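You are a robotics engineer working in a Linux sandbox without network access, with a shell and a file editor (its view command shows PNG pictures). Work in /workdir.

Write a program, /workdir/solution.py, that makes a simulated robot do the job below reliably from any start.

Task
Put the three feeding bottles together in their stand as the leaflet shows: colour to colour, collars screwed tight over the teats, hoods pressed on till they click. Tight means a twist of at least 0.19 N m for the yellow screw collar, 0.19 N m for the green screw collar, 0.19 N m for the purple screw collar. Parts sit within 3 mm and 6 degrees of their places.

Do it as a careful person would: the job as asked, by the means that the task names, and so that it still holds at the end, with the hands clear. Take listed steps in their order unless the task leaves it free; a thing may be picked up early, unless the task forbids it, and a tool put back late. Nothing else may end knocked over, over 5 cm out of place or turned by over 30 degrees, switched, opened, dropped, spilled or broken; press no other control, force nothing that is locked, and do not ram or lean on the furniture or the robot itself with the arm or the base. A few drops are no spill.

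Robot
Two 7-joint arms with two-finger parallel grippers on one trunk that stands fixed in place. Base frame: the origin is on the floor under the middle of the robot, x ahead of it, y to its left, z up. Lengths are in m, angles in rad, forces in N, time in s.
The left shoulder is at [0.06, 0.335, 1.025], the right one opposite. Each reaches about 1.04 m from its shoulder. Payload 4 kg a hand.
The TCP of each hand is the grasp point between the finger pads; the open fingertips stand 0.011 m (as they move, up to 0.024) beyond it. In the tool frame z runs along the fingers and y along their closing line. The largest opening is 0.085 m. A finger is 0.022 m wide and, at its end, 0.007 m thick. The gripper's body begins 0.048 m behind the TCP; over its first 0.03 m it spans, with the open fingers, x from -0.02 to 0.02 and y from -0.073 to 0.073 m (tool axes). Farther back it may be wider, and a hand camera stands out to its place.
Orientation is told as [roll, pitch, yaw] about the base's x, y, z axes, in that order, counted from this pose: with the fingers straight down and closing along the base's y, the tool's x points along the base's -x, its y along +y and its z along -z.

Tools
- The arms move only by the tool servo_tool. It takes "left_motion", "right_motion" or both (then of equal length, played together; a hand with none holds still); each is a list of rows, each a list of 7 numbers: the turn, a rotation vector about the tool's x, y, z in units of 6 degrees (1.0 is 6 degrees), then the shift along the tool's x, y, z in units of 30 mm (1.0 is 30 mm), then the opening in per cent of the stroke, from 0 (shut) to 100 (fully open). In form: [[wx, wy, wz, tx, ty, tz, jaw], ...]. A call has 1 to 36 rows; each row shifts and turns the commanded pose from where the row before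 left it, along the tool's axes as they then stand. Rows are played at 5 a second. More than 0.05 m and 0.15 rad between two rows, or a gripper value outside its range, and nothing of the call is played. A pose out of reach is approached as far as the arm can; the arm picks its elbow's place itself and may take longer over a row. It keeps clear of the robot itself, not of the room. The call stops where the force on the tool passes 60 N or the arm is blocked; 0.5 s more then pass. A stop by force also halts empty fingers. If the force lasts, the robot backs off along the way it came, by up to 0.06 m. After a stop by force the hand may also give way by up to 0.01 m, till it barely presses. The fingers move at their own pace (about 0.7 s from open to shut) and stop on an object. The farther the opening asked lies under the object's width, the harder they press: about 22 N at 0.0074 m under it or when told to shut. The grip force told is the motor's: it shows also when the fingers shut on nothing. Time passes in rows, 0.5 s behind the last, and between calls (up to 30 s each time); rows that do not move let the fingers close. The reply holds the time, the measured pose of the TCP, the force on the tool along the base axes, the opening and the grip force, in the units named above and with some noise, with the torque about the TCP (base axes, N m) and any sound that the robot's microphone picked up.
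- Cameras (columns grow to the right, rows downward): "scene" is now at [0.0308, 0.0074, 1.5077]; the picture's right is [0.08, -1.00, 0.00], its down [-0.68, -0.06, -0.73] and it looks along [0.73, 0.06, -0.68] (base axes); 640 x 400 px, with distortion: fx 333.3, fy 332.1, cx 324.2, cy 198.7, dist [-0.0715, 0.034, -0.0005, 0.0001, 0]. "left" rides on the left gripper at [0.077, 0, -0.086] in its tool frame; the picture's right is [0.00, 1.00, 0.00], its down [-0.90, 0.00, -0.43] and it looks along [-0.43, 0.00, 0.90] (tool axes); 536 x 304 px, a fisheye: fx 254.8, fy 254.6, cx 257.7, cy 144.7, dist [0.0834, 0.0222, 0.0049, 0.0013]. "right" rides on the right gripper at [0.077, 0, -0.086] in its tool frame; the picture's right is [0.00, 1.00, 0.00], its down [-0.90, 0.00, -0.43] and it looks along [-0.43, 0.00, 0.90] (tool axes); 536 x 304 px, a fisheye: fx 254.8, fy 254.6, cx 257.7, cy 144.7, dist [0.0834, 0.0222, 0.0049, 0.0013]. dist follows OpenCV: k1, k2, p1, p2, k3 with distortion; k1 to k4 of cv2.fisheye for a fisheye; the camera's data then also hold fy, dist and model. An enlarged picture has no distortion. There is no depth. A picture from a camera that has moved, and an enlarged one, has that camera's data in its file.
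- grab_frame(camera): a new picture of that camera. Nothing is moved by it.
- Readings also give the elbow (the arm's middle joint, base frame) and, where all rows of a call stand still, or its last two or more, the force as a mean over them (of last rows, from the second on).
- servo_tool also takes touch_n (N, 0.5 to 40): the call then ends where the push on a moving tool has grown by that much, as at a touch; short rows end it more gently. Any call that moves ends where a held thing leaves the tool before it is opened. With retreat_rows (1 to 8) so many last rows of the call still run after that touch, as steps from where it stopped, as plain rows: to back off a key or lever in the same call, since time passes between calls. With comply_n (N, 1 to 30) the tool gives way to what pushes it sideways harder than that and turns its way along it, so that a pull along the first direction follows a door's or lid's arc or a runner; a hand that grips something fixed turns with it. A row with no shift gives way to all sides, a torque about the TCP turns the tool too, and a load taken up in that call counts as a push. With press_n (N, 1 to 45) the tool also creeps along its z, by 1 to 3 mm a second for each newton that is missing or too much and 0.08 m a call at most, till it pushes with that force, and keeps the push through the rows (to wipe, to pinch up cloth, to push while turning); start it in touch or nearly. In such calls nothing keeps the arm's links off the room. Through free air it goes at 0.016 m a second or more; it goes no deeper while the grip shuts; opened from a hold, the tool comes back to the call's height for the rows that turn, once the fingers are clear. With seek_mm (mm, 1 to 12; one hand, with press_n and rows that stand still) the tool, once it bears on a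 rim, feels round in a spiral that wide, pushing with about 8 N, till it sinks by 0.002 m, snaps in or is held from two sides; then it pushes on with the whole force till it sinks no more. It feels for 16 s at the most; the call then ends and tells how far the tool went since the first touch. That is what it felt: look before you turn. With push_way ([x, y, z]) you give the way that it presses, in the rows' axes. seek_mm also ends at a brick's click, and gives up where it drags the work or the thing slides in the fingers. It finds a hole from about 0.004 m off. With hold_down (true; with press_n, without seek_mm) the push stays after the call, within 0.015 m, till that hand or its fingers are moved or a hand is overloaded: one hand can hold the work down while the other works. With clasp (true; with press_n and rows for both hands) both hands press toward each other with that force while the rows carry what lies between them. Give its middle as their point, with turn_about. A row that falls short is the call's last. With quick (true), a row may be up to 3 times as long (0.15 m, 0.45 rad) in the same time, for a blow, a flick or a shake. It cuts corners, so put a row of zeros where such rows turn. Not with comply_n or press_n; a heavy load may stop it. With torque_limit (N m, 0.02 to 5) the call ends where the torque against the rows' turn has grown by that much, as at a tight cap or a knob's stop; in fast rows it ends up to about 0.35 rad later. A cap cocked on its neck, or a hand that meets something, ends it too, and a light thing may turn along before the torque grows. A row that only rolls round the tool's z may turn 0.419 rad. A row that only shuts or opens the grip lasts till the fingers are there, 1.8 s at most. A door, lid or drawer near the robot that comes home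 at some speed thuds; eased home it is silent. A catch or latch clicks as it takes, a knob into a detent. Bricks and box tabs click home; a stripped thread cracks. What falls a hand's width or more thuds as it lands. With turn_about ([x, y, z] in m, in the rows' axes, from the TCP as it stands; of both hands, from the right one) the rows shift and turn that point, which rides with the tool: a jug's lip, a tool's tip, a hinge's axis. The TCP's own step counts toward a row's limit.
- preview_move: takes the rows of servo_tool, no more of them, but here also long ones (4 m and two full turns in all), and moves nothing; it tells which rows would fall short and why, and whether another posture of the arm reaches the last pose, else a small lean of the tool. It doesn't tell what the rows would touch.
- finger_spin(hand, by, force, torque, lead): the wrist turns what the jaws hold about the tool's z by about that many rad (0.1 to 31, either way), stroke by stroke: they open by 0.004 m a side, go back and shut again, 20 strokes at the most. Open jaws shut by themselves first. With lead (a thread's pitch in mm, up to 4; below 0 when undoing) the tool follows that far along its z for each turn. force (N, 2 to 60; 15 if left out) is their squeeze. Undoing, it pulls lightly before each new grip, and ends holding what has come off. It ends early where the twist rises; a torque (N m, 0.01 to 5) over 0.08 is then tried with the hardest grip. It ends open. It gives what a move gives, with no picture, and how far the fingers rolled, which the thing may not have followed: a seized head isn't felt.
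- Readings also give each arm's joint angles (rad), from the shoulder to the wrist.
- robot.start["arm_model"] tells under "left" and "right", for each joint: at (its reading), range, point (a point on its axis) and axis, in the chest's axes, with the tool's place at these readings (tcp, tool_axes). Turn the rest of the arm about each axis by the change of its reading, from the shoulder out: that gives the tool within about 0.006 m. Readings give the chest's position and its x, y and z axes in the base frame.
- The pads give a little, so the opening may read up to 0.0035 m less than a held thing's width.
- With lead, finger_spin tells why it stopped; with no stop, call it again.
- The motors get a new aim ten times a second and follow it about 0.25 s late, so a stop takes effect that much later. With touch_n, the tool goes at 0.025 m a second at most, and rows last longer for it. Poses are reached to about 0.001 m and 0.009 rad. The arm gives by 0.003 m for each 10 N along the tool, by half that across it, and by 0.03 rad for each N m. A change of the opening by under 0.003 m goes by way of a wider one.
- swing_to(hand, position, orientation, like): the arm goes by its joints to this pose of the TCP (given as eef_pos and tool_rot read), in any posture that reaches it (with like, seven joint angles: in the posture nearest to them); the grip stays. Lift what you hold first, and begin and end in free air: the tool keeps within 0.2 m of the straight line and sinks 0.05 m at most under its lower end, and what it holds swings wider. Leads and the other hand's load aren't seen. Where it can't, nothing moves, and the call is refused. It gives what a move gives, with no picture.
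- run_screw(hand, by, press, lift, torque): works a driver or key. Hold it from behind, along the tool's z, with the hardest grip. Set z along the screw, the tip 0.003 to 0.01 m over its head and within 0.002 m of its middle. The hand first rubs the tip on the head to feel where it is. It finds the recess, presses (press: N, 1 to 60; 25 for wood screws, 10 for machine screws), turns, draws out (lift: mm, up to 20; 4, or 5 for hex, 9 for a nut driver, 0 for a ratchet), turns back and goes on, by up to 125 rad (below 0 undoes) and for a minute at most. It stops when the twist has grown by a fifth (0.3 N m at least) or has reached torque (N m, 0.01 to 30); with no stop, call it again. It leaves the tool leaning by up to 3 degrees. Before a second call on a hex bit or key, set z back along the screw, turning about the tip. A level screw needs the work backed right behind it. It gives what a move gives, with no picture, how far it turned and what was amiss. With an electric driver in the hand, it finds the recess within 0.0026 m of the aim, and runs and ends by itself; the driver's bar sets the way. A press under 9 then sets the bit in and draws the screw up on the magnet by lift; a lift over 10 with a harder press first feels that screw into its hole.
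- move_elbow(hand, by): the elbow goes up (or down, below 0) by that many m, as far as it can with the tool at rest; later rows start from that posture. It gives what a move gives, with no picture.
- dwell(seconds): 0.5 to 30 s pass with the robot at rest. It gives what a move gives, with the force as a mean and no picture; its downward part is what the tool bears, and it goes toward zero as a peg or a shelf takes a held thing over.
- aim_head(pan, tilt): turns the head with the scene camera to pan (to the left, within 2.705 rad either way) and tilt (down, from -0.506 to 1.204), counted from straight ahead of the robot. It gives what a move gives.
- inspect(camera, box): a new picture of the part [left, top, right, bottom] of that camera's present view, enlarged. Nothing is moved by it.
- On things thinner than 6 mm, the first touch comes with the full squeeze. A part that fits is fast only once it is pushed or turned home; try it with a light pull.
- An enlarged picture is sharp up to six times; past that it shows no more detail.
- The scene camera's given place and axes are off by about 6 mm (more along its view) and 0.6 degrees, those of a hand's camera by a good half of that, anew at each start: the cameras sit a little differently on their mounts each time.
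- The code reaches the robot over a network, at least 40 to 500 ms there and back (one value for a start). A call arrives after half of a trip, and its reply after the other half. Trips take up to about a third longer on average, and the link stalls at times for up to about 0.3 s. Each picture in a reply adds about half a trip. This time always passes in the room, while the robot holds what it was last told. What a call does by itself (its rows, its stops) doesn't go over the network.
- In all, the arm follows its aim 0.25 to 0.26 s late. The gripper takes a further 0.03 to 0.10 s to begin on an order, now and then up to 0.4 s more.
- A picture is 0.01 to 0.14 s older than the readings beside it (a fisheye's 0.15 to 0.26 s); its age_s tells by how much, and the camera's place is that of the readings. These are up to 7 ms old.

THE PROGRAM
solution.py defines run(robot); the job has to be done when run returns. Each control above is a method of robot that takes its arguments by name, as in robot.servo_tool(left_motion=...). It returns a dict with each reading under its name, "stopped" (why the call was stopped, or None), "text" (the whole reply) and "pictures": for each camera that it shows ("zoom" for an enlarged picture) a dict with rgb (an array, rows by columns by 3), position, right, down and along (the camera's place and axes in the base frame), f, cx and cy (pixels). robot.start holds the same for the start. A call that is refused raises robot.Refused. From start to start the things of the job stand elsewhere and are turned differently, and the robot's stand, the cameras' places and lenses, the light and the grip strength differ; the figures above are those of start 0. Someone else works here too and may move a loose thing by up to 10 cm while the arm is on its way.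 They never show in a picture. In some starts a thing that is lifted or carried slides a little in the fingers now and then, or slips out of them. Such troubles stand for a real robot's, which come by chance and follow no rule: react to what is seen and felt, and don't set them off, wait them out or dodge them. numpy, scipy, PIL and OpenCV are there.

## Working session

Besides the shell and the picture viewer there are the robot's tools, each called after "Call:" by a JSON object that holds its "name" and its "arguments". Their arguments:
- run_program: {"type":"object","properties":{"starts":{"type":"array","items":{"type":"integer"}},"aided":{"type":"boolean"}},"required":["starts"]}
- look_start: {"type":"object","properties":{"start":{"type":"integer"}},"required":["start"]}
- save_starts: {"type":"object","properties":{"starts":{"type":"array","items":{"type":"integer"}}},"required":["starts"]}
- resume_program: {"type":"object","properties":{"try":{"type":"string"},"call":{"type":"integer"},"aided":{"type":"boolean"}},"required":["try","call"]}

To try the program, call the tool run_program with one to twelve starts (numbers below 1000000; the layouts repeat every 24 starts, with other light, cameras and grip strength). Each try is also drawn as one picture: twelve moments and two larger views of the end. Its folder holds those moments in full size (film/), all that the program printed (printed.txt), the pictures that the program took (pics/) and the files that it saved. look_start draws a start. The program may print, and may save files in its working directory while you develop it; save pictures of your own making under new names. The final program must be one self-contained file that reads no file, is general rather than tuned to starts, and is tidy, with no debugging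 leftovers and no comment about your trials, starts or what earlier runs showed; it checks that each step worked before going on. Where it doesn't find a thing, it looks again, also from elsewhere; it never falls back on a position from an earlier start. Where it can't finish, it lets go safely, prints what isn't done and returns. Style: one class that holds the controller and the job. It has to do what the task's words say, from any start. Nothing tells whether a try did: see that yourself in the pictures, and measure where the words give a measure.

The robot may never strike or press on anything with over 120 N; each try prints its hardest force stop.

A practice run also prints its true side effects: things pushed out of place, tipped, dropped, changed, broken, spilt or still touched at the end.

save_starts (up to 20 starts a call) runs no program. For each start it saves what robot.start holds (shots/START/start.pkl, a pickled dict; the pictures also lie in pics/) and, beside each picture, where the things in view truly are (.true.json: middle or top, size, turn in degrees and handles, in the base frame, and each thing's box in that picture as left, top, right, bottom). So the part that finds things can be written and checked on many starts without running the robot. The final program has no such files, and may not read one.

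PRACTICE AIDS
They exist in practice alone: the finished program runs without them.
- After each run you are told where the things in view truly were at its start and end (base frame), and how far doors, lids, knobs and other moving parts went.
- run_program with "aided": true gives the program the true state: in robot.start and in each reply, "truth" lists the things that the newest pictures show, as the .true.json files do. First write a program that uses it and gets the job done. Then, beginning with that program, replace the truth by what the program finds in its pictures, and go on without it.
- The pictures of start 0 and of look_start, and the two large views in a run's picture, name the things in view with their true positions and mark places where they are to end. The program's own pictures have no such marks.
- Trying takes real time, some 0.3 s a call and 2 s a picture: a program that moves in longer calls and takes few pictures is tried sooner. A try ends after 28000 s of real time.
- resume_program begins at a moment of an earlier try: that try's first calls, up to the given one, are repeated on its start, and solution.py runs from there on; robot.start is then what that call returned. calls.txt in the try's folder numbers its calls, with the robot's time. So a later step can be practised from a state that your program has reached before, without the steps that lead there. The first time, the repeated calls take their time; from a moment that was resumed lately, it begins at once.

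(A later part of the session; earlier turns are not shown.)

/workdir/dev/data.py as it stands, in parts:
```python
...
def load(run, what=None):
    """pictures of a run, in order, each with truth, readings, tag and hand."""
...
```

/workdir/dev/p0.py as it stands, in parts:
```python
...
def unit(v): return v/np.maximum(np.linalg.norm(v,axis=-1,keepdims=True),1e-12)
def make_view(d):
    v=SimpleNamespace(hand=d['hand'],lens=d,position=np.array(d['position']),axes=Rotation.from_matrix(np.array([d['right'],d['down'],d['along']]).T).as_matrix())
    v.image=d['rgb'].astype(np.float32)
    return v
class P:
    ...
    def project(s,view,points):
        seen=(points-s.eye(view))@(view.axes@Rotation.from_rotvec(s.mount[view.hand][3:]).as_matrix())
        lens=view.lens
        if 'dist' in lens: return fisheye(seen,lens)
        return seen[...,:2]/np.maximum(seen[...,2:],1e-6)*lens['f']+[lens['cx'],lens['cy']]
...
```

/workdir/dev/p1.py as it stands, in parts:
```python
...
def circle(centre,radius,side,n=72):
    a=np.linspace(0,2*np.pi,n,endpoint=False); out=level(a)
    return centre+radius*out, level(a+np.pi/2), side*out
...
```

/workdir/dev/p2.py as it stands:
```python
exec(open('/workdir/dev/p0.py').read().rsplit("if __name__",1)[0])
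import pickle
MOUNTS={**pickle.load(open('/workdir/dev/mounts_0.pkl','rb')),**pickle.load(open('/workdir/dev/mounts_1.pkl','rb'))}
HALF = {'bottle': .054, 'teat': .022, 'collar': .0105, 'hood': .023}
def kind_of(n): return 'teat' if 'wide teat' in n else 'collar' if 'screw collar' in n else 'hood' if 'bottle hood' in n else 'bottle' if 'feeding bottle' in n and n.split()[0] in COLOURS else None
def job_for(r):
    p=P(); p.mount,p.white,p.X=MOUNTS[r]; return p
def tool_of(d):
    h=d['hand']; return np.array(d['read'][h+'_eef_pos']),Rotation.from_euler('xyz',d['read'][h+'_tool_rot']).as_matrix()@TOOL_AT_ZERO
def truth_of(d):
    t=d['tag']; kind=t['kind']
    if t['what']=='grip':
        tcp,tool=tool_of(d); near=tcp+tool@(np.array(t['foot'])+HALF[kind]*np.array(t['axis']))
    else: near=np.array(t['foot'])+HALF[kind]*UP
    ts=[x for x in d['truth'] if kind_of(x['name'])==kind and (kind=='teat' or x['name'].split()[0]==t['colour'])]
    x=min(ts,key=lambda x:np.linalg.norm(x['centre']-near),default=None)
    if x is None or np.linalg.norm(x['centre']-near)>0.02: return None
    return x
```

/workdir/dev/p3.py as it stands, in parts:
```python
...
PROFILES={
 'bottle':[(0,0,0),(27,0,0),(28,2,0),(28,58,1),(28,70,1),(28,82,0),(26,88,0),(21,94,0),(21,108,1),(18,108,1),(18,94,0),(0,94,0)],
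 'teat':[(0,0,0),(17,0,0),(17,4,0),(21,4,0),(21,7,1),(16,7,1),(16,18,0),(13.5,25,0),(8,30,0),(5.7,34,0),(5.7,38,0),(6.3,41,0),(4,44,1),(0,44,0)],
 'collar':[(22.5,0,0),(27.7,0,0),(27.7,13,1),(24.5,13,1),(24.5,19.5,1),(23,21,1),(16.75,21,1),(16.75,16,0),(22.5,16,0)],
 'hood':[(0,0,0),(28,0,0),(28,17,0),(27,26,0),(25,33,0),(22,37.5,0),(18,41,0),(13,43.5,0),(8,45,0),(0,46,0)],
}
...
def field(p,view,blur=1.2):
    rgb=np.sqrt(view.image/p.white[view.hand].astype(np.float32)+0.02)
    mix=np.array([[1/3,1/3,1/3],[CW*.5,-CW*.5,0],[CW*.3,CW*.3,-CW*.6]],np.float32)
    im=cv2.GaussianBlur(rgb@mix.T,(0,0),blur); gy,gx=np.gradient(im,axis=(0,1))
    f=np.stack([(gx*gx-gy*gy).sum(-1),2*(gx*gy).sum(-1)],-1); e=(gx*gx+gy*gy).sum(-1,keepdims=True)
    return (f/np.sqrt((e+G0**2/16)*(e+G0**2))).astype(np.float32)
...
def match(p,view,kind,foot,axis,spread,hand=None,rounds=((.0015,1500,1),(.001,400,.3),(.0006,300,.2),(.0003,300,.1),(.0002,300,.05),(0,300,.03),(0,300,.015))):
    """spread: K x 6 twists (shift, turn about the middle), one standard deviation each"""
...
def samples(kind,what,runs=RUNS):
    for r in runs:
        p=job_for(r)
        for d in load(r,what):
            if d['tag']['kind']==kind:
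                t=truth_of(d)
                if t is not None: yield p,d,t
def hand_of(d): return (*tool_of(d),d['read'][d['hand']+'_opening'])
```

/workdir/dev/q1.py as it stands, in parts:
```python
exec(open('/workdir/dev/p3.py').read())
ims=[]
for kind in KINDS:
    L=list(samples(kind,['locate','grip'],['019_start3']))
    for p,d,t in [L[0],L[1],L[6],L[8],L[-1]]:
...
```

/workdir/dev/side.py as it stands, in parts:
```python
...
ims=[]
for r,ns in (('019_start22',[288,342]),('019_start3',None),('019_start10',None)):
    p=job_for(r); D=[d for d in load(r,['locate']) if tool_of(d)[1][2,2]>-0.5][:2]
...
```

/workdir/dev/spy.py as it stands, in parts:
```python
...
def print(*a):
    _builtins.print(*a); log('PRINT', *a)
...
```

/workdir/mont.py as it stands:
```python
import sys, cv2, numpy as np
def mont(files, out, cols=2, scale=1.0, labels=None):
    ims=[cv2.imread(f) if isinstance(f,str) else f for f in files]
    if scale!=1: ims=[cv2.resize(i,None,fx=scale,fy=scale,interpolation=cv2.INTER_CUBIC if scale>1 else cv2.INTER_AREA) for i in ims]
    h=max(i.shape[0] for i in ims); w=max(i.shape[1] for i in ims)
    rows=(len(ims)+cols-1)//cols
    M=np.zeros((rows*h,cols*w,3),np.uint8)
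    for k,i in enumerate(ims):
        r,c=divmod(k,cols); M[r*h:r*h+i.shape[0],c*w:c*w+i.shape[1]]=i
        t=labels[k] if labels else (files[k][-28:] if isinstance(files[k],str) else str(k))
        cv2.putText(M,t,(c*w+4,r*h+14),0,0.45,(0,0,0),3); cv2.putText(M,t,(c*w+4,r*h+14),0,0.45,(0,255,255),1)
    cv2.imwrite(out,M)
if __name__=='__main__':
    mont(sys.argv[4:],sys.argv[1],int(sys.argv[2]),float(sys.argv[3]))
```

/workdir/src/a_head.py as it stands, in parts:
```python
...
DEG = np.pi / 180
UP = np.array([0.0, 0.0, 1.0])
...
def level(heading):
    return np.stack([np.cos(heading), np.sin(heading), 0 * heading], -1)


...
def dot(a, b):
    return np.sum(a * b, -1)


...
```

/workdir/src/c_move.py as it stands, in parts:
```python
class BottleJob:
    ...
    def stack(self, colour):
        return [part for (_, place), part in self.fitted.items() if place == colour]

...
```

View /workdir/view/b.png

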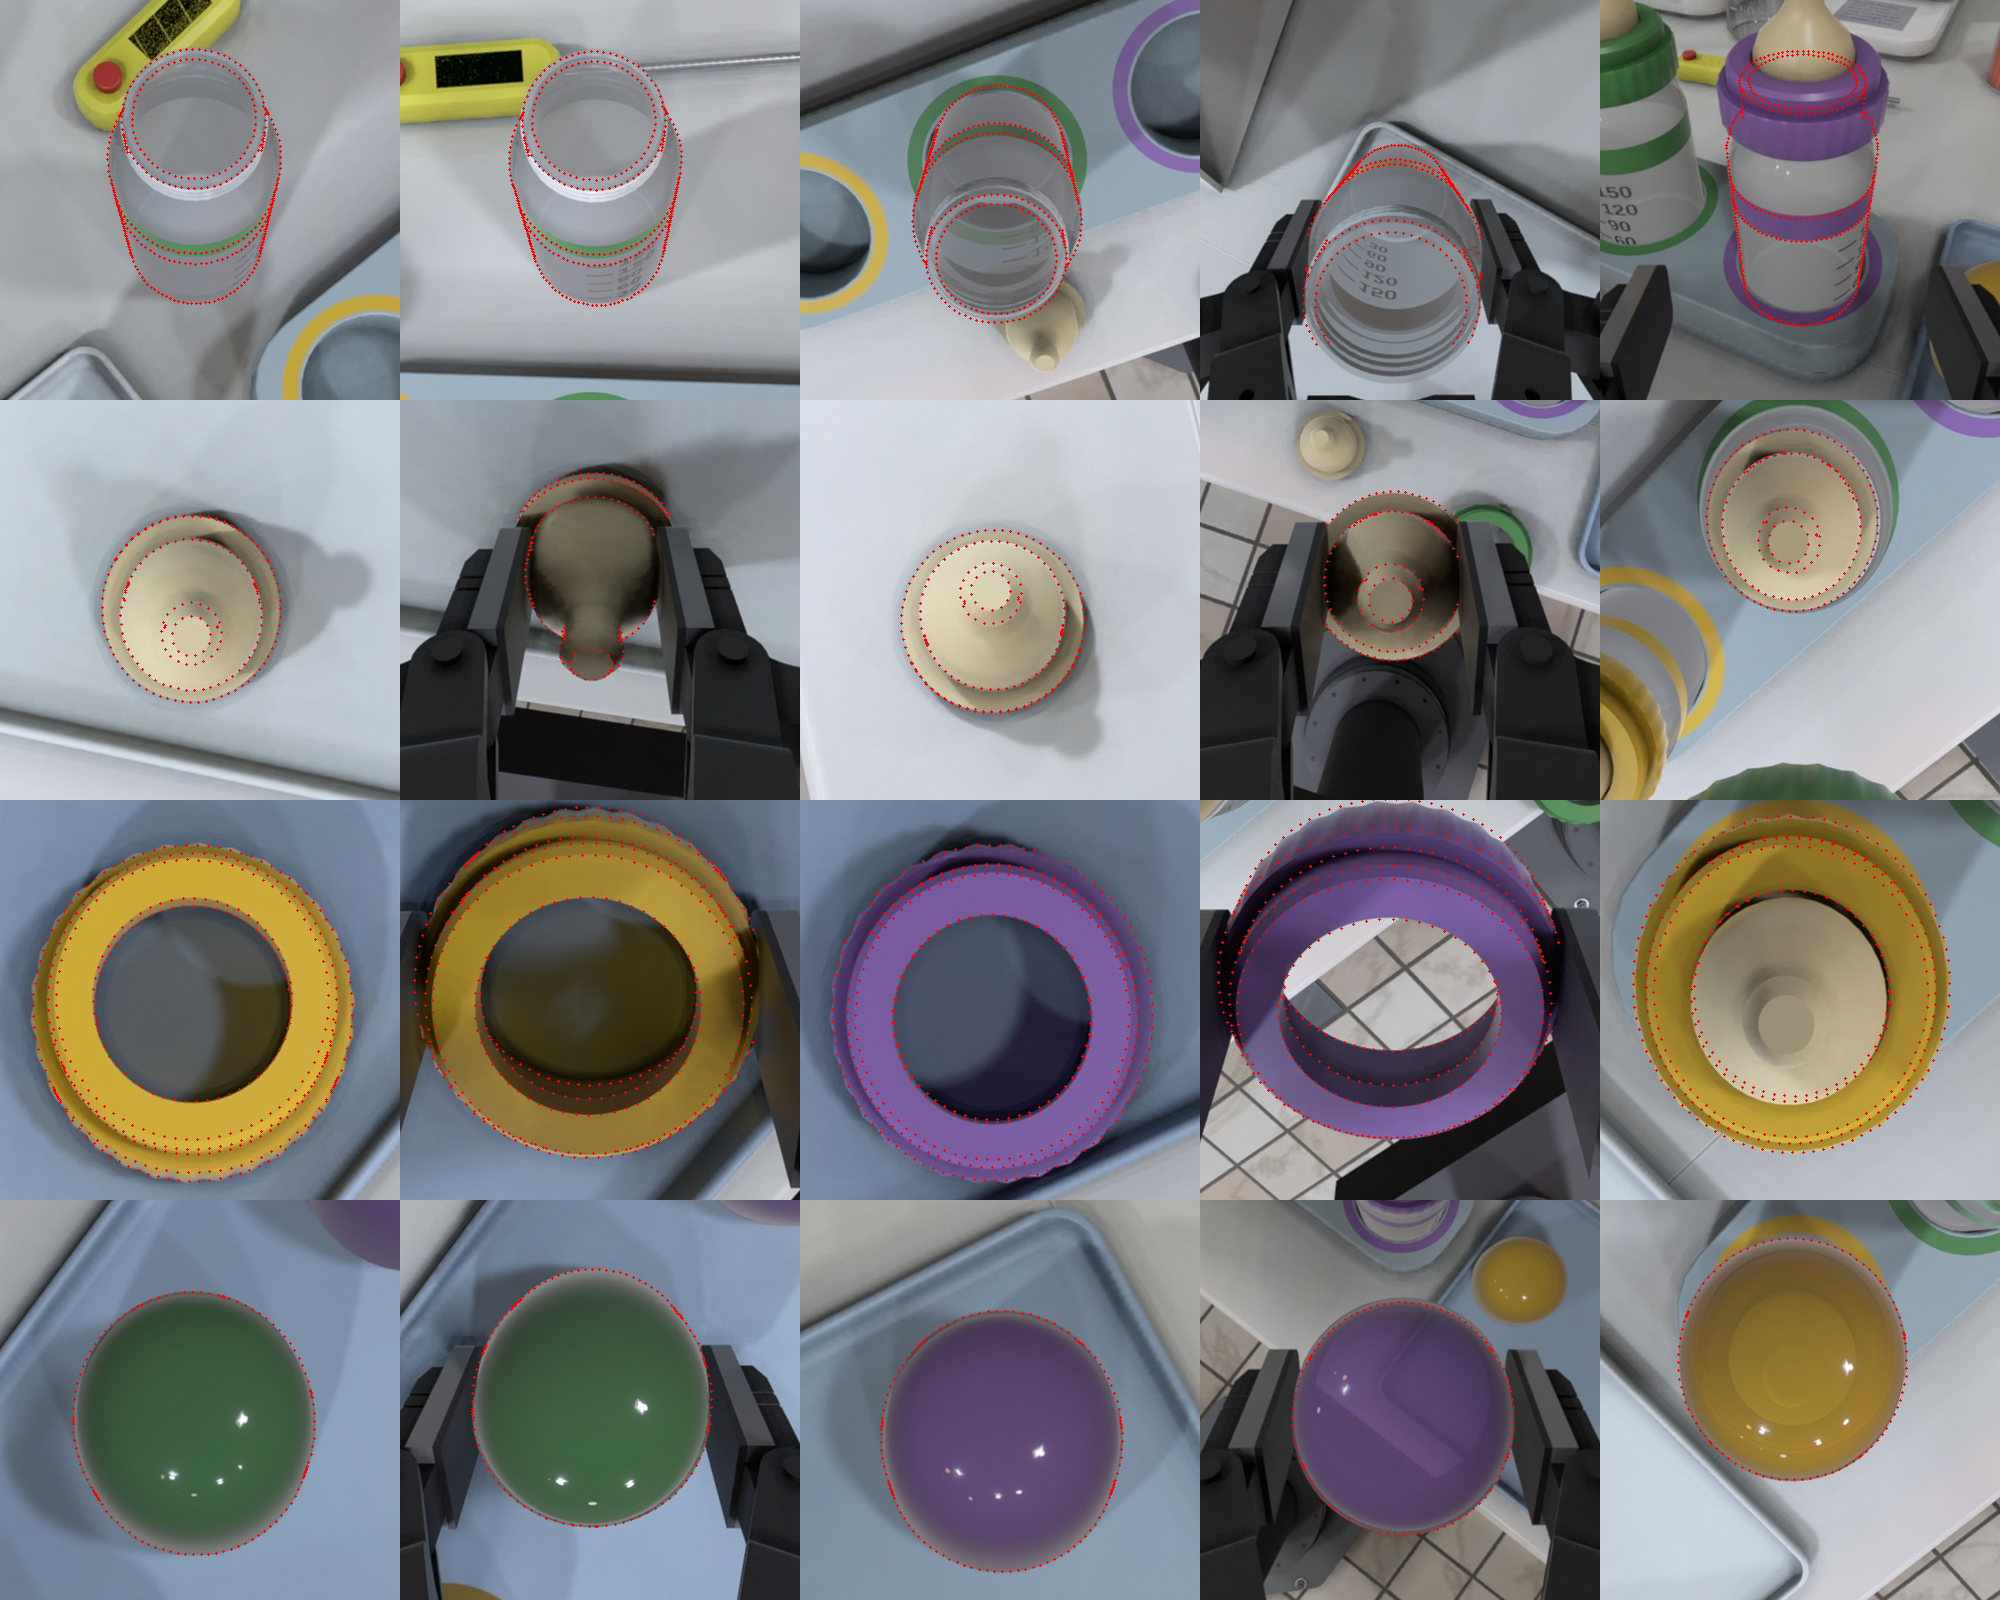

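```bash
cd /workdir && cat > dev/q2.py <<'EOF'
exec(open('/workdir/dev/p3.py').read())
exec(open('/workdir/dev/prof.py').read())
kind=sys.argv[1]; TOP={'bottle':116,'teat':50,'collar':28,'hood':50}[kind]
rs,zs=np.arange(2,32,.25)/1e3,np.arange(-4,TOP,.5)/1e3
A=np.zeros((2,len(zs),len(rs))); n=0
for p,d,t in samples(kind,['locate','rough','grip'],RUNS[::2]+RUNS[9:10]):
    if t['tilt']>0: continue
    v=make_view(d); foot=np.array(t['centre'])-HALF[kind]*UP; hand=hand_of(d); eye=p.eye(v)
    if kind=='collar': foot[2]+=0.0005 if foot[2]<.92 else 0
    if foot[2]>0.92 and d['tag']['what']!='grip' or hand[1][2,2]>-.5: continue
    if d['tag']['what']=='grip' and n%3: n+=1; continue
    m=match(p,v,kind,foot,UP,np.diag([.0007,.0007,.001,0,0,0])[:2],hand,rounds=((.0003,300,.1),(0,300,.03)))
    ph0=np.arctan2(*(eye-foot)[1::-1]); n+=1
    for half in (0,1):
        phi=ph0+half*np.pi+np.linspace(-1.3,1.3,21)
        pts=m.foot+rs[None,:,None,None]*level(phi)+zs[:,None,None,None]*UP
        pix=p.project(v,pts); dd=unit(p.project(v,pts+1e-4*level(phi+np.pi/2))-pix); D=np.stack([dd[...,1]**2-dd[...,0]**2,-2*dd[...,0]*dd[...,1]],-1)
        A[half]+=dot(cv2.remap(v.field,pix.reshape(-1,21,2).astype(np.float32),None,cv2.INTER_LINEAR).reshape(D.shape),D).mean(-1)
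A=np.concatenate([A[0],A[1],A.mean(0)],1)[::-1]; A=np.clip(A/A.max(),0,1)**2
k=4 if kind=='bottle' else 5
im=cv2.applyColorMap((cv2.resize(A,None,fx=k,fy=k,interpolation=cv2.INTER_CUBIC).clip(0,1)*255).astype(np.uint8),cv2.COLORMAP_INFERNO)
for j in range(3):
    for r,z,s in PROFILES[kind]: cv2.circle(im,(int(((r-2)*4+.5+j*len(rs))*k),int(((TOP-z)*2-.5)*k)),3,(0,255,0),1)
    for r in range(5,32,5): cv2.putText(im,str(r),(int(((r-2)*4+j*len(rs))*k),12),0,.4,(255,255,255))
for z in range(0,TOP,5): cv2.putText(im,str(z),(0,int(((TOP-z)*2-.5)*k)+4),0,.4,(255,255,255))
cv2.imwrite(f'/workdir/view/rz_{kind}.png',im); print(n)
EOF
echo > dev/prof.py; (python3 dev/q2.py bottle; python3 dev/q2.py hood) & (python3 dev/q2.py collar; python3 dev/q2.py teat); wait; python3 -c "
import cv2,numpy as np
cv2.imwrite('/workdir/view/b.png',np.vstack([cv2.imread(f'/workdir/view/rz_{k}.png') for k in ('collar','teat','hood')]))"
```

```text
164
199
123
72
```

View /workdir/view/rz_bottle.png

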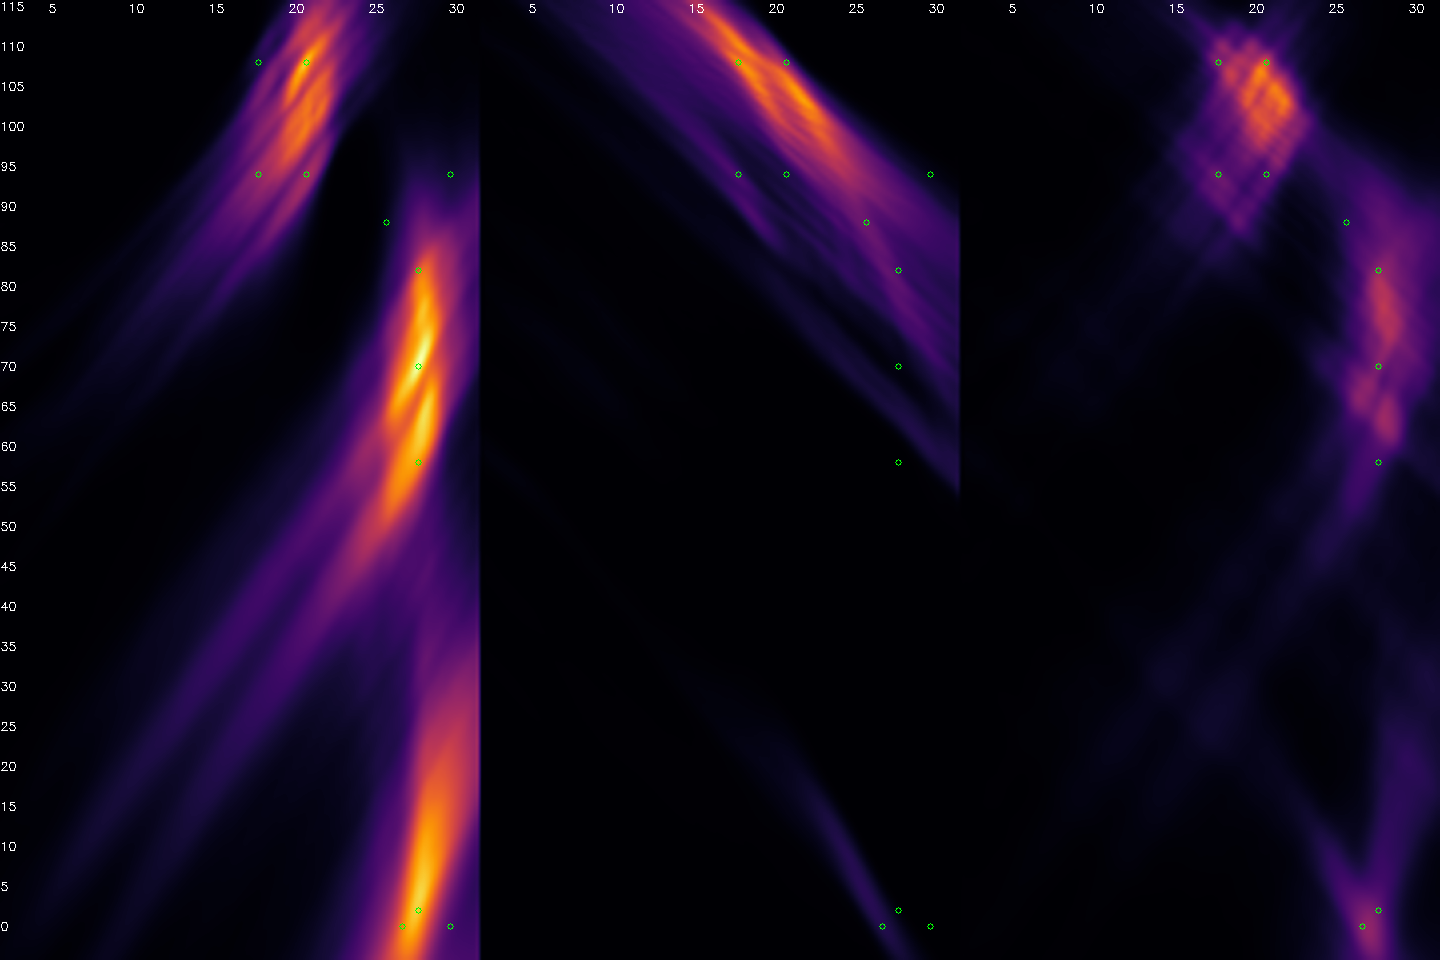

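View /workdir/view/b.png

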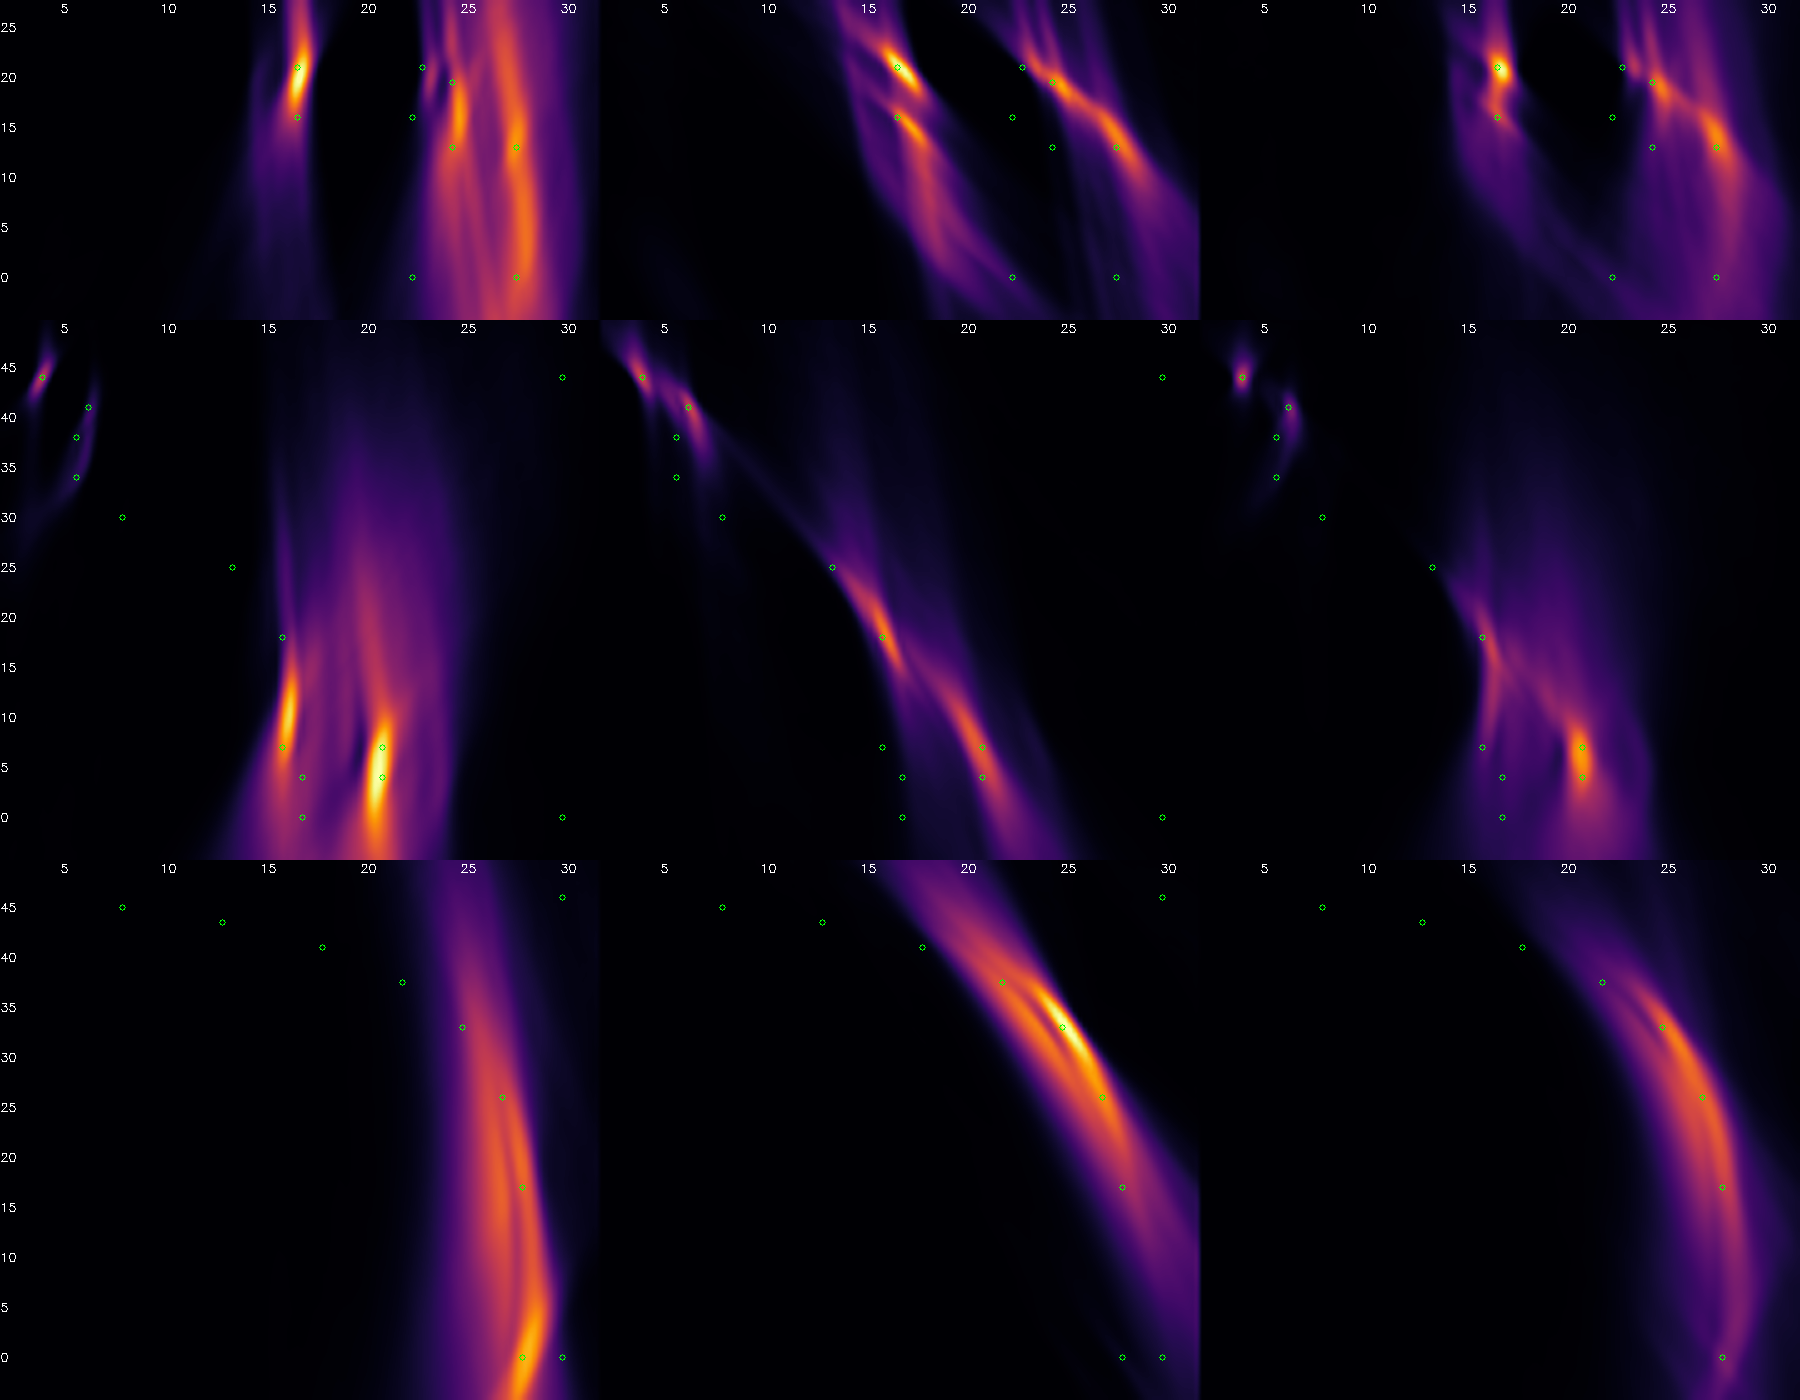

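```bash
cd /workdir && cat > dev/prof.py <<'EOF'
PROFILES={
 'bottle':[(0,0,0),(27,0,0),(28,2,0),(28.2,62,1),(28.2,72,1),(28,82,0),(26,88,0),(21,94,0),(21,108,1),(18.3,108,1),(18.3,94,0),(0,94,0)],
 'teat':[(0,0,0),(17,0,0),(17,4,0),(20.7,4,0),(20.7,7,1),(16.2,7,1),(16.2,18,0),(13.5,25,0),(8,30,0),(5.7,34,0),(5.7,38,0),(6.4,41,0),(4,44,1),(0,44,0)],
 'collar':[(22.5,0,0),(27.7,0,0),(27.7,13.5,1),(24.8,13.5,1),(24.8,19.5,1),(23.4,21,1),(17,21,1),(17,16,0),(22.5,16,0)],
 'hood':[(0,0,0),(28.2,0,0),(28,17,0),(27,26,0),(25,33,0),(22,37.5,0),(18,41,0),(13,43.5,0),(8,45,0),(0,46,0)],
}
EOF
cat > dev/q3.py <<'EOF'
exec(open('/workdir/dev/p3.py').read())
exec(open('/workdir/dev/prof.py').read())
kind=sys.argv[1]; S=[]; n=0
for p,d,t in samples(kind,['locate','rough','grip'],RUNS[::2]+RUNS[9:10]):
    if t['tilt']>0: continue
    foot=np.array(t['centre'])-HALF[kind]*UP; hand=hand_of(d); side=hand[1][2,2]>-.5
    if kind=='collar' and foot[2]<.92: foot[2]=.904 if foot[2]>.902 else .9
    elif foot[2]>0.92 and d['tag']['what']!='grip' and not side: continue
    if d['tag']['what']=='grip':
        n+=1
        if n%3: continue
    v=make_view(d); v.field=field(p,v); v.image=None; S.append([p,v,foot,hand,foot])
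dr,dz=np.meshgrid(np.arange(-1,1.01,.1),np.arange(-2,2.01,.25))
for it in range(2):
    K=len(PROFILES[kind]); A=np.zeros((K,*dr.shape)); cnt=np.zeros(K)
    for s in S:
        p,v,foot,hand,_=s
        m=match(p,v,kind,foot,UP,np.diag([.0007,.0007,.0003,0,0,0])[:3],hand,rounds=((.0003,300,.1),(0,300,.03)))
        rad=unit((m.pts-m.foot)*[1,1,0]); d=unit(p.project(v,m.pts+1e-4*m.tan)-p.project(v,m.pts)); D=np.stack([d[:,1]**2-d[:,0]**2,-2*d[:,0]*d[:,1]],-1)
        pts=m.pts+(dr.ravel()[:,None,None]*rad+dz.ravel()[:,None,None]*UP)/1e3
        R=dot(cv2.remap(v.field,p.project(v,pts).astype(np.float32),None,cv2.INTER_LINEAR),D)
        for k in range(K):
            sel=np.abs(m.ids-k)<0.3; A[k]+=R[:,sel].sum(1).reshape(dr.shape); cnt[k]+=sel.sum()
    new=[]
    for k,(r,z,sh) in enumerate(PROFILES[kind]):
        if cnt[k]>300:
            i=np.unravel_index((A[k]/cnt[k]-0.003*dz**2).argmax(),dr.shape); j=A[k][8].argmax()
            print(kind,k,(r,z),'n',int(cnt[k]/len(S)),'now',round(A[k][8,10]/cnt[k],2),'best',round(A[k][i]/cnt[k],2),(round(r+dr[i],1).item(),round(z+dz[i],2).item()),'r only',round(r+dr[8,j],1)) if it else 0
            r,z=round(r+dr[i],1).item(),round(z+dz[i],2).item()
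        new.append((r,z,sh))
    PROFILES[kind]=new
EOF
(python3 dev/q3.py bottle; python3 dev/q3.py hood) > /tmp/a0 & (python3 dev/q3.py collar; python3 dev/q3.py teat) > /tmp/a1; wait; cat /tmp/a0 /tmp/a1
```

```text
bottle 2 (28.0, 3.5) n 52 now 0.66 best 0.7 (28.0, 5.5) r only 27.9
bottle 3 (28.3, 62.25) n 59 now 0.84 best 0.84 (28.3, 62.5) r only 28.3
bottle 4 (27.9, 74.0) n 43 now 0.83 best 0.85 (28.1, 75.0) r only 27.9
bottle 5 (27.9, 80.0) n 20 now 0.78 best 0.8 (28.1, 78.25) r only 27.8
bottle 6 (26.3, 86.0) n 8 now 0.54 best 0.64 (26.7, 84.0) r only 26.2
bottle 7 (21.8, 94.0) n 4 now 0.58 best 0.59 (21.9, 94.75) r only 21.9
bottle 8 (21.5, 106.0) n 67 now 0.6 best 0.6 (21.5, 105.75) r only 21.5
bottle 9 (18.6, 107.75) n 59 now 0.59 best 0.59 (18.6, 107.75) r only 18.6
hood 1 (28.2, -0.25) n 22 now 0.9 best 0.9 (28.2, -0.5) r only 28.2
hood 2 (28.1, 17.25) n 33 now 0.89 best 0.89 (28.1, 17.5) r only 28.1
hood 3 (26.8, 26.25) n 21 now 0.92 best 0.93 (26.6, 26.5) r only 26.7
hood 4 (25.0, 33.25) n 28 now 0.93 best 0.94 (25.0, 33.5) r only 25.1
collar 0 (22.2, 0.25) n 14 now 0.53 best 0.53 (22.1, 0.5) r only 22.2
collar 1 (27.8, 0.25) n 27 now 0.8 best 0.8 (27.8, 0.25) r only 27.8
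collar 2 (27.6, 14.0) n 82 now 0.86 best 0.86 (27.6, 14.0) r only 27.6
collar 3 (24.9, 15.5) n 40 now 0.84 best 0.84 (25.0, 15.75) r only 25.0
collar 4 (24.9, 19.25) n 76 now 0.87 best 0.87 (24.9, 19.25) r only 24.9
collar 5 (23.5, 21.0) n 78 now 0.72 best 0.72 (23.6, 21.0) r only 23.6
collar 6 (17.0, 21.0) n 56 now 0.86 best 0.86 (17.0, 21.0) r only 17.0
collar 7 (17.0, 16.0) n 36 now 0.75 best 0.75 (17.1, 16.0) r only 17.1
teat 3 (20.7, 4.0) n 14 now 0.94 best 0.94 (20.7, 4.0) r only 20.7
teat 4 (20.9, 6.5) n 56 now 0.92 best 0.92 (20.9, 6.5) r only 20.9
teat 5 (16.2, 9.0) n 26 now 0.85 best 0.87 (16.3, 10.0) r only 16.2
teat 6 (16.2, 18.0) n 29 now 0.87 best 0.87 (16.2, 18.0) r only 16.2
teat 7 (14.2, 23.5) n 6 now 0.84 best 0.85 (14.5, 22.75) r only 14.2
teat 11 (6.4, 41.0) n 18 now 0.58 best 0.58 (6.4, 41.0) r only 6.4
teat 12 (4.0, 44.25) n 13 now 0.64 best 0.64 (4.0, 44.25) r only 4.0
```

```bash
cd /workdir && cat > dev/prof.py <<'EOF'
PROFILES={
 'bottle':[(0,0,0),(26.5,0,0),(28,4,0),(28.2,62,1),(28.1,74,1),(27.9,80,0),(26.3,86,0),(21.7,94,0),(21.5,106,1),(20.5,108,0),(18.6,108,1),(18.6,94,0),(0,94,0)],
 'teat':[(0,0,0),(17,0,0),(17,4,0),(20.7,4,0),(20.9,6.6,1),(16.5,7,0),(16.2,9,1),(16.2,18,0),(14.2,23.5,0),(8,30,0),(5.7,34,0),(5.7,38,0),(6.4,41,0),(4,44.2,1),(0,44.2,0)],
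 'collar':[(22.2,0,0),(27.8,0,0),(27.6,14,1),(25,14.5,1),(24.9,19.3,1),(23.5,21,1),(17,21,1),(17,16,0),(22.2,16,0)],
 'hood':[(0,0,0),(28.2,0,0),(28.1,17,0),(26.8,26,0),(25,33.2,0),(22,37.5,0),(18,41,0),(13,43.5,0),(8,45,0),(0,46,0)],
}
EOF
cat > dev/q4.py <<'EOF'
exec(open('/workdir/dev/p3.py').read())
exec(open('/workdir/dev/prof.py').read())
import collections
rng=np.random.default_rng(1); out=[]
for kind in sys.argv[1:]:
  n=0
  for p,d,t in samples(kind,['locate','rough','grip']):
    foot=np.array(t['centre'])-HALF[kind]*UP; hand=hand_of(d); side=hand[1][2,2]>-.5; what=d['tag']['what']
    cat='side' if side else what if what!='locate' else 'loose' if foot[2]<.906 else 'stand'
    v=make_view(d)
    if cat=='grip':
        n+=1
        if n%2 and t['tilt']<3: continue
        tool=hand[1]; sp=np.array([[*tool[:,0]*.004,0,0,0],[*tool[:,1]*.0005,0,0,0],[*tool[:,2]*.004,0,0,0],[0,0,0,*tool[:,1]*5*DEG],[0,0,0,*np.cross(tool[:,1],UP)*2*DEG]])
        ax=Rotation.from_rotvec(tool[:,1]*rng.uniform(-6,6)*DEG).apply(UP); f0=np.array(t['centre'])+tool@(rng.uniform(-.005,.005,3)*[1,0,1])-ax*HALF[kind]
    else:
        sp=np.diag([.004,.004,.002,0,0,0])[:3]; ax=UP; f0=foot+rng.uniform(-1,1,3)*[.006,.006,0]
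        if cat in('loose','rough'): f0[2]=.902
    m=match(p,v,kind,f0,ax,sp,hand)
    e=m.foot+m.axis*HALF[kind]-t['centre']
    out.append(dict(run=d['run'],n=d['n'],hand=d['hand'],kind=kind,cat=cat,e=e,tilt=np.degrees(np.arccos(min(1,m.axis[2]))),tt=t['tilt'],score=m.score,foot=m.foot,axis=m.axis,tool=hand[1]))
pickle.dump(out,open(f'/tmp/q4_{sys.argv[1]}.pkl','wb'))
EOF
cat > dev/q5.py <<'EOF'
import pickle,glob,numpy as np,collections
np.set_printoptions(precision=2,suppress=True,linewidth=200)
O=[o for f in glob.glob('/tmp/q4_*.pkl') for o in pickle.load(open(f,'rb'))]
off={k:np.median([o['e'] for o in O if (o['run'],o['hand'])==k and o['cat']!='side'],0) for k in {(o['run'],o['hand']) for o in O if o['cat']!='side'}}
for kind in ('bottle','teat','collar','hood'):
    for cat in ('loose','rough','stand','side','grip'):
        L=[o for o in O if o['kind']==kind and o['cat']==cat]
        if not L: continue
        E=np.array([o['e']-off.get((o['run'],o['hand']),0)*np.array([1,1,0]) for o in L])*1e3; xy=np.hypot(E[:,0],E[:,1]); T=np.array([abs(o['tilt']-o['tt']) for o in L])
        bad=[f"{o['run'][9:]}#{o['n']}:{x:.1f}/{e[2]:.1f}/{t:.0f}/{o['score']:.2f}" for o,x,e,t in zip(L,xy,E,T) if x>2 or abs(e[2])>3.5 or (t>4 and cat=='grip')]
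        print(f'{kind:6s} {cat:5s} n={len(L):3d} xy',np.percentile(xy,[50,90,99]),'z',np.percentile(E[:,2],[5,50,95]),'tilt',np.percentile(T,[50,90,99]) if cat=='grip' else '','score',np.percentile([o['score'] for o in L],[0,5,50]),len(bad),*bad[:6])
EOF
rm -f /tmp/q4_*; python3 dev/q4.py bottle hood & python3 dev/q4.py collar teat; wait; python3 dev/q5.py
```

```text
bottle loose n= 50 xy [0.59 1.15 1.36] z [-1.54 -0.8  -0.06] tilt  score [0.64 0.71 0.75] 0
bottle rough n= 48 xy [0.37 0.84 1.8 ] z [-3.14 -0.01  0.55] tilt  score [0.61 0.64 0.71] 1 6#42:1.6/-3.8/0/0.66
bottle stand n= 92 xy [1.02 1.49 1.74] z [-2.6  -1.64 -0.69] tilt  score [0.69 0.74 0.78] 0
bottle side  n= 62 xy [2.8  3.9  6.37] z [-2.42  0.38  1.2 ] tilt  score [0.41 0.42 0.47] 58 0#296:2.2/1.1/0/0.51 0#408:2.9/-0.4/0/0.47 0#525:6.1/-2.5/0/0.49 0#637:2.2/1.2/0/0.47 0#754:2.9/0.2/0/0.43 0#866:6.8/-2.6/0/0.46
bottle grip  n=122 xy [0.73 1.49 2.67] z [-1.36 -0.21  0.56] tilt [0.4  2.66 5.05] score [0.65 0.68 0.76] 3 2#73:2.7/0.1/5/0.74 3#81:2.6/0.5/5/0.73 21#106:2.9/0.7/5/0.69
teat   loose n= 47 xy [0.39 0.74 0.91] z [-1.02  0.09  1.1 ] tilt  score [0.78 0.79 0.84] 0
teat   rough n= 45 xy [0.44 0.66 0.85] z [-0.38  0.14  0.65] tilt  score [0.79 0.81 0.85] 0
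teat   stand n= 91 xy [ 0.43  0.84 15.89] z [-0.41  0.26  0.99] tilt  score [0.01 0.69 0.84] 4 2#268:14.0/4.1/0/0.01 2#274:8.1/0.9/0/0.01 2#280:32.7/3.4/5/0.08 7#285:2.1/1.5/9/0.61
teat   grip  n=115 xy [ 0.71  5.53 10.55] z [-2.32  0.    4.52] tilt [ 0.47 12.93 26.47] score [0.37 0.41 0.8 ] 29 0#142:5.9/8.7/19/0.39 8#130:6.8/4.4/29/0.42 8#157:1.4/0.8/8/0.59 8#184:5.6/-19.9/1/0.37 19#214:4.4/-0.2/9/0.53 2#159:5.4/-0.0/0/0.38
collar loose n= 62 xy [0.31 0.64 0.81] z [-0.22  0.45  1.13] tilt  score [0.82 0.83 0.87] 0
collar rough n= 62 xy [0.35 0.6  0.85] z [0.41 0.78 1.18] tilt  score [0.79 0.79 0.85] 0
collar stand n=137 xy [0.44 0.74 1.12] z [-0.57  0.14  0.96] tilt  score [0.66 0.7  0.79] 0
collar side  n= 61 xy [0.61 1.08 1.3 ] z [-0.68 -0.14  0.56] tilt  score [0.48 0.54 0.56] 0
collar grip  n= 93 xy [0.44 0.69 0.91] z [-0.5   0.21  0.75] tilt [0.57 1.25 2.25] score [0.61 0.66 0.83] 0
hood   loose n= 35 xy [0.58 0.94 1.14] z [-4.84 -0.82  0.14] tilt  score [0.79 0.86 0.91] 4 4#601:0.8/-4.6/0/0.88 6#571:1.2/-5.4/0/0.83 23#529:0.8/-4.5/0/0.79 23#589:0.5/-5.7/0/0.87
hood   rough n= 35 xy [1.34 2.01 2.52] z [-3.98 -3.04  0.52] tilt  score [0.86 0.87 0.92] 10 0#1354:0.2/-3.6/0/0.89 1#2085:1.8/-3.9/0/0.90 1#2112:2.1/-3.5/0/0.90 19#1701:2.3/-3.0/0/0.92 19#1729:2.6/-3.2/0/0.86 3#470:0.7/-4.1/0/0.87
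hood   stand n= 33 xy [1.03 1.7  2.66] z [-4.71 -3.73 -0.24] tilt  score [0.74 0.77 0.84] 19 0#1375:2.8/-4.5/0/0.85 0#1402:1.6/-4.4/0/0.78 1#2133:2.4/-4.3/0/0.85 1#2160:1.2/-4.1/0/0.87 19#1722:0.8/-5.1/0/0.86 19#1750:0.6/-3.8/0/0.74
hood   grip  n= 68 xy [1.03 1.95 3.44] z [-5.4  -2.2   0.58] tilt [3.08 5.77 8.65] score [0.75 0.81 0.86] 40 0#1370:1.0/-2.7/4/0.81 0#1390:0.6/-0.3/7/0.90 1#2128:1.7/-5.5/2/0.81 1#2148:0.9/-3.7/1/0.87 1#2155:0.7/-3.7/2/0.86 19#77:2.1/-4.2/2/0.90
```

```bash
cd /workdir && cat > dev/q6.py <<'EOF'
exec(open('/workdir/dev/p3.py').read())
exec(open('/workdir/dev/prof.py').read())
def field2(p,view,blur=1.0):
    rgb=np.sqrt(view.image/p.white[view.hand].astype(np.float32)+0.02)
    mix=np.array([[1/3,1/3,1/3],[CW*.5,-CW*.5,0],[CW*.3,CW*.3,-CW*.6]],np.float32)
    im=cv2.GaussianBlur(rgb@mix.T,(0,0),blur); gy,gx=np.gradient(im,axis=(0,1))
    f=np.stack([(gx*gx-gy*gy).sum(-1),2*(gx*gy).sum(-1)],-1); e=(gx*gx+gy*gy).sum(-1)
    return f/(cv2.dilate(e,np.ones((5,5)))+.005**2)[...,None]
ims=[]
for r,kind,what,i in (('019_start3','bottle','locate',0),('019_start22','bottle','locate',7),('019_start6','bottle','locate',1),('019_start6','hood','rough',0),('019_start23','hood','locate',0),('018_start8','teat','grip',0)):
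    p,d,t=list(samples(kind,[what],[r]))[i]; v=make_view(d); c=p.project(v,np.array(t['centre'])+(.035*UP if kind=='bottle' else 0)).astype(int)
    s=np.s_[max(c[1]-150,0):c[1]+150,c[0]-150:c[0]+150]
    ims.append([d['rgb'][s][...,::-1],*[np.repeat((np.linalg.norm(f(p,v),axis=-1)[s]*255).astype(np.uint8)[...,None],3,2) for f in (field,field2)]])
mont([i[k] for k in range(3) for i in ims],'/workdir/view/b.png',6,1.1,['']*99)
EOF
python3 dev/q6.py
```

```text
(no output)
```

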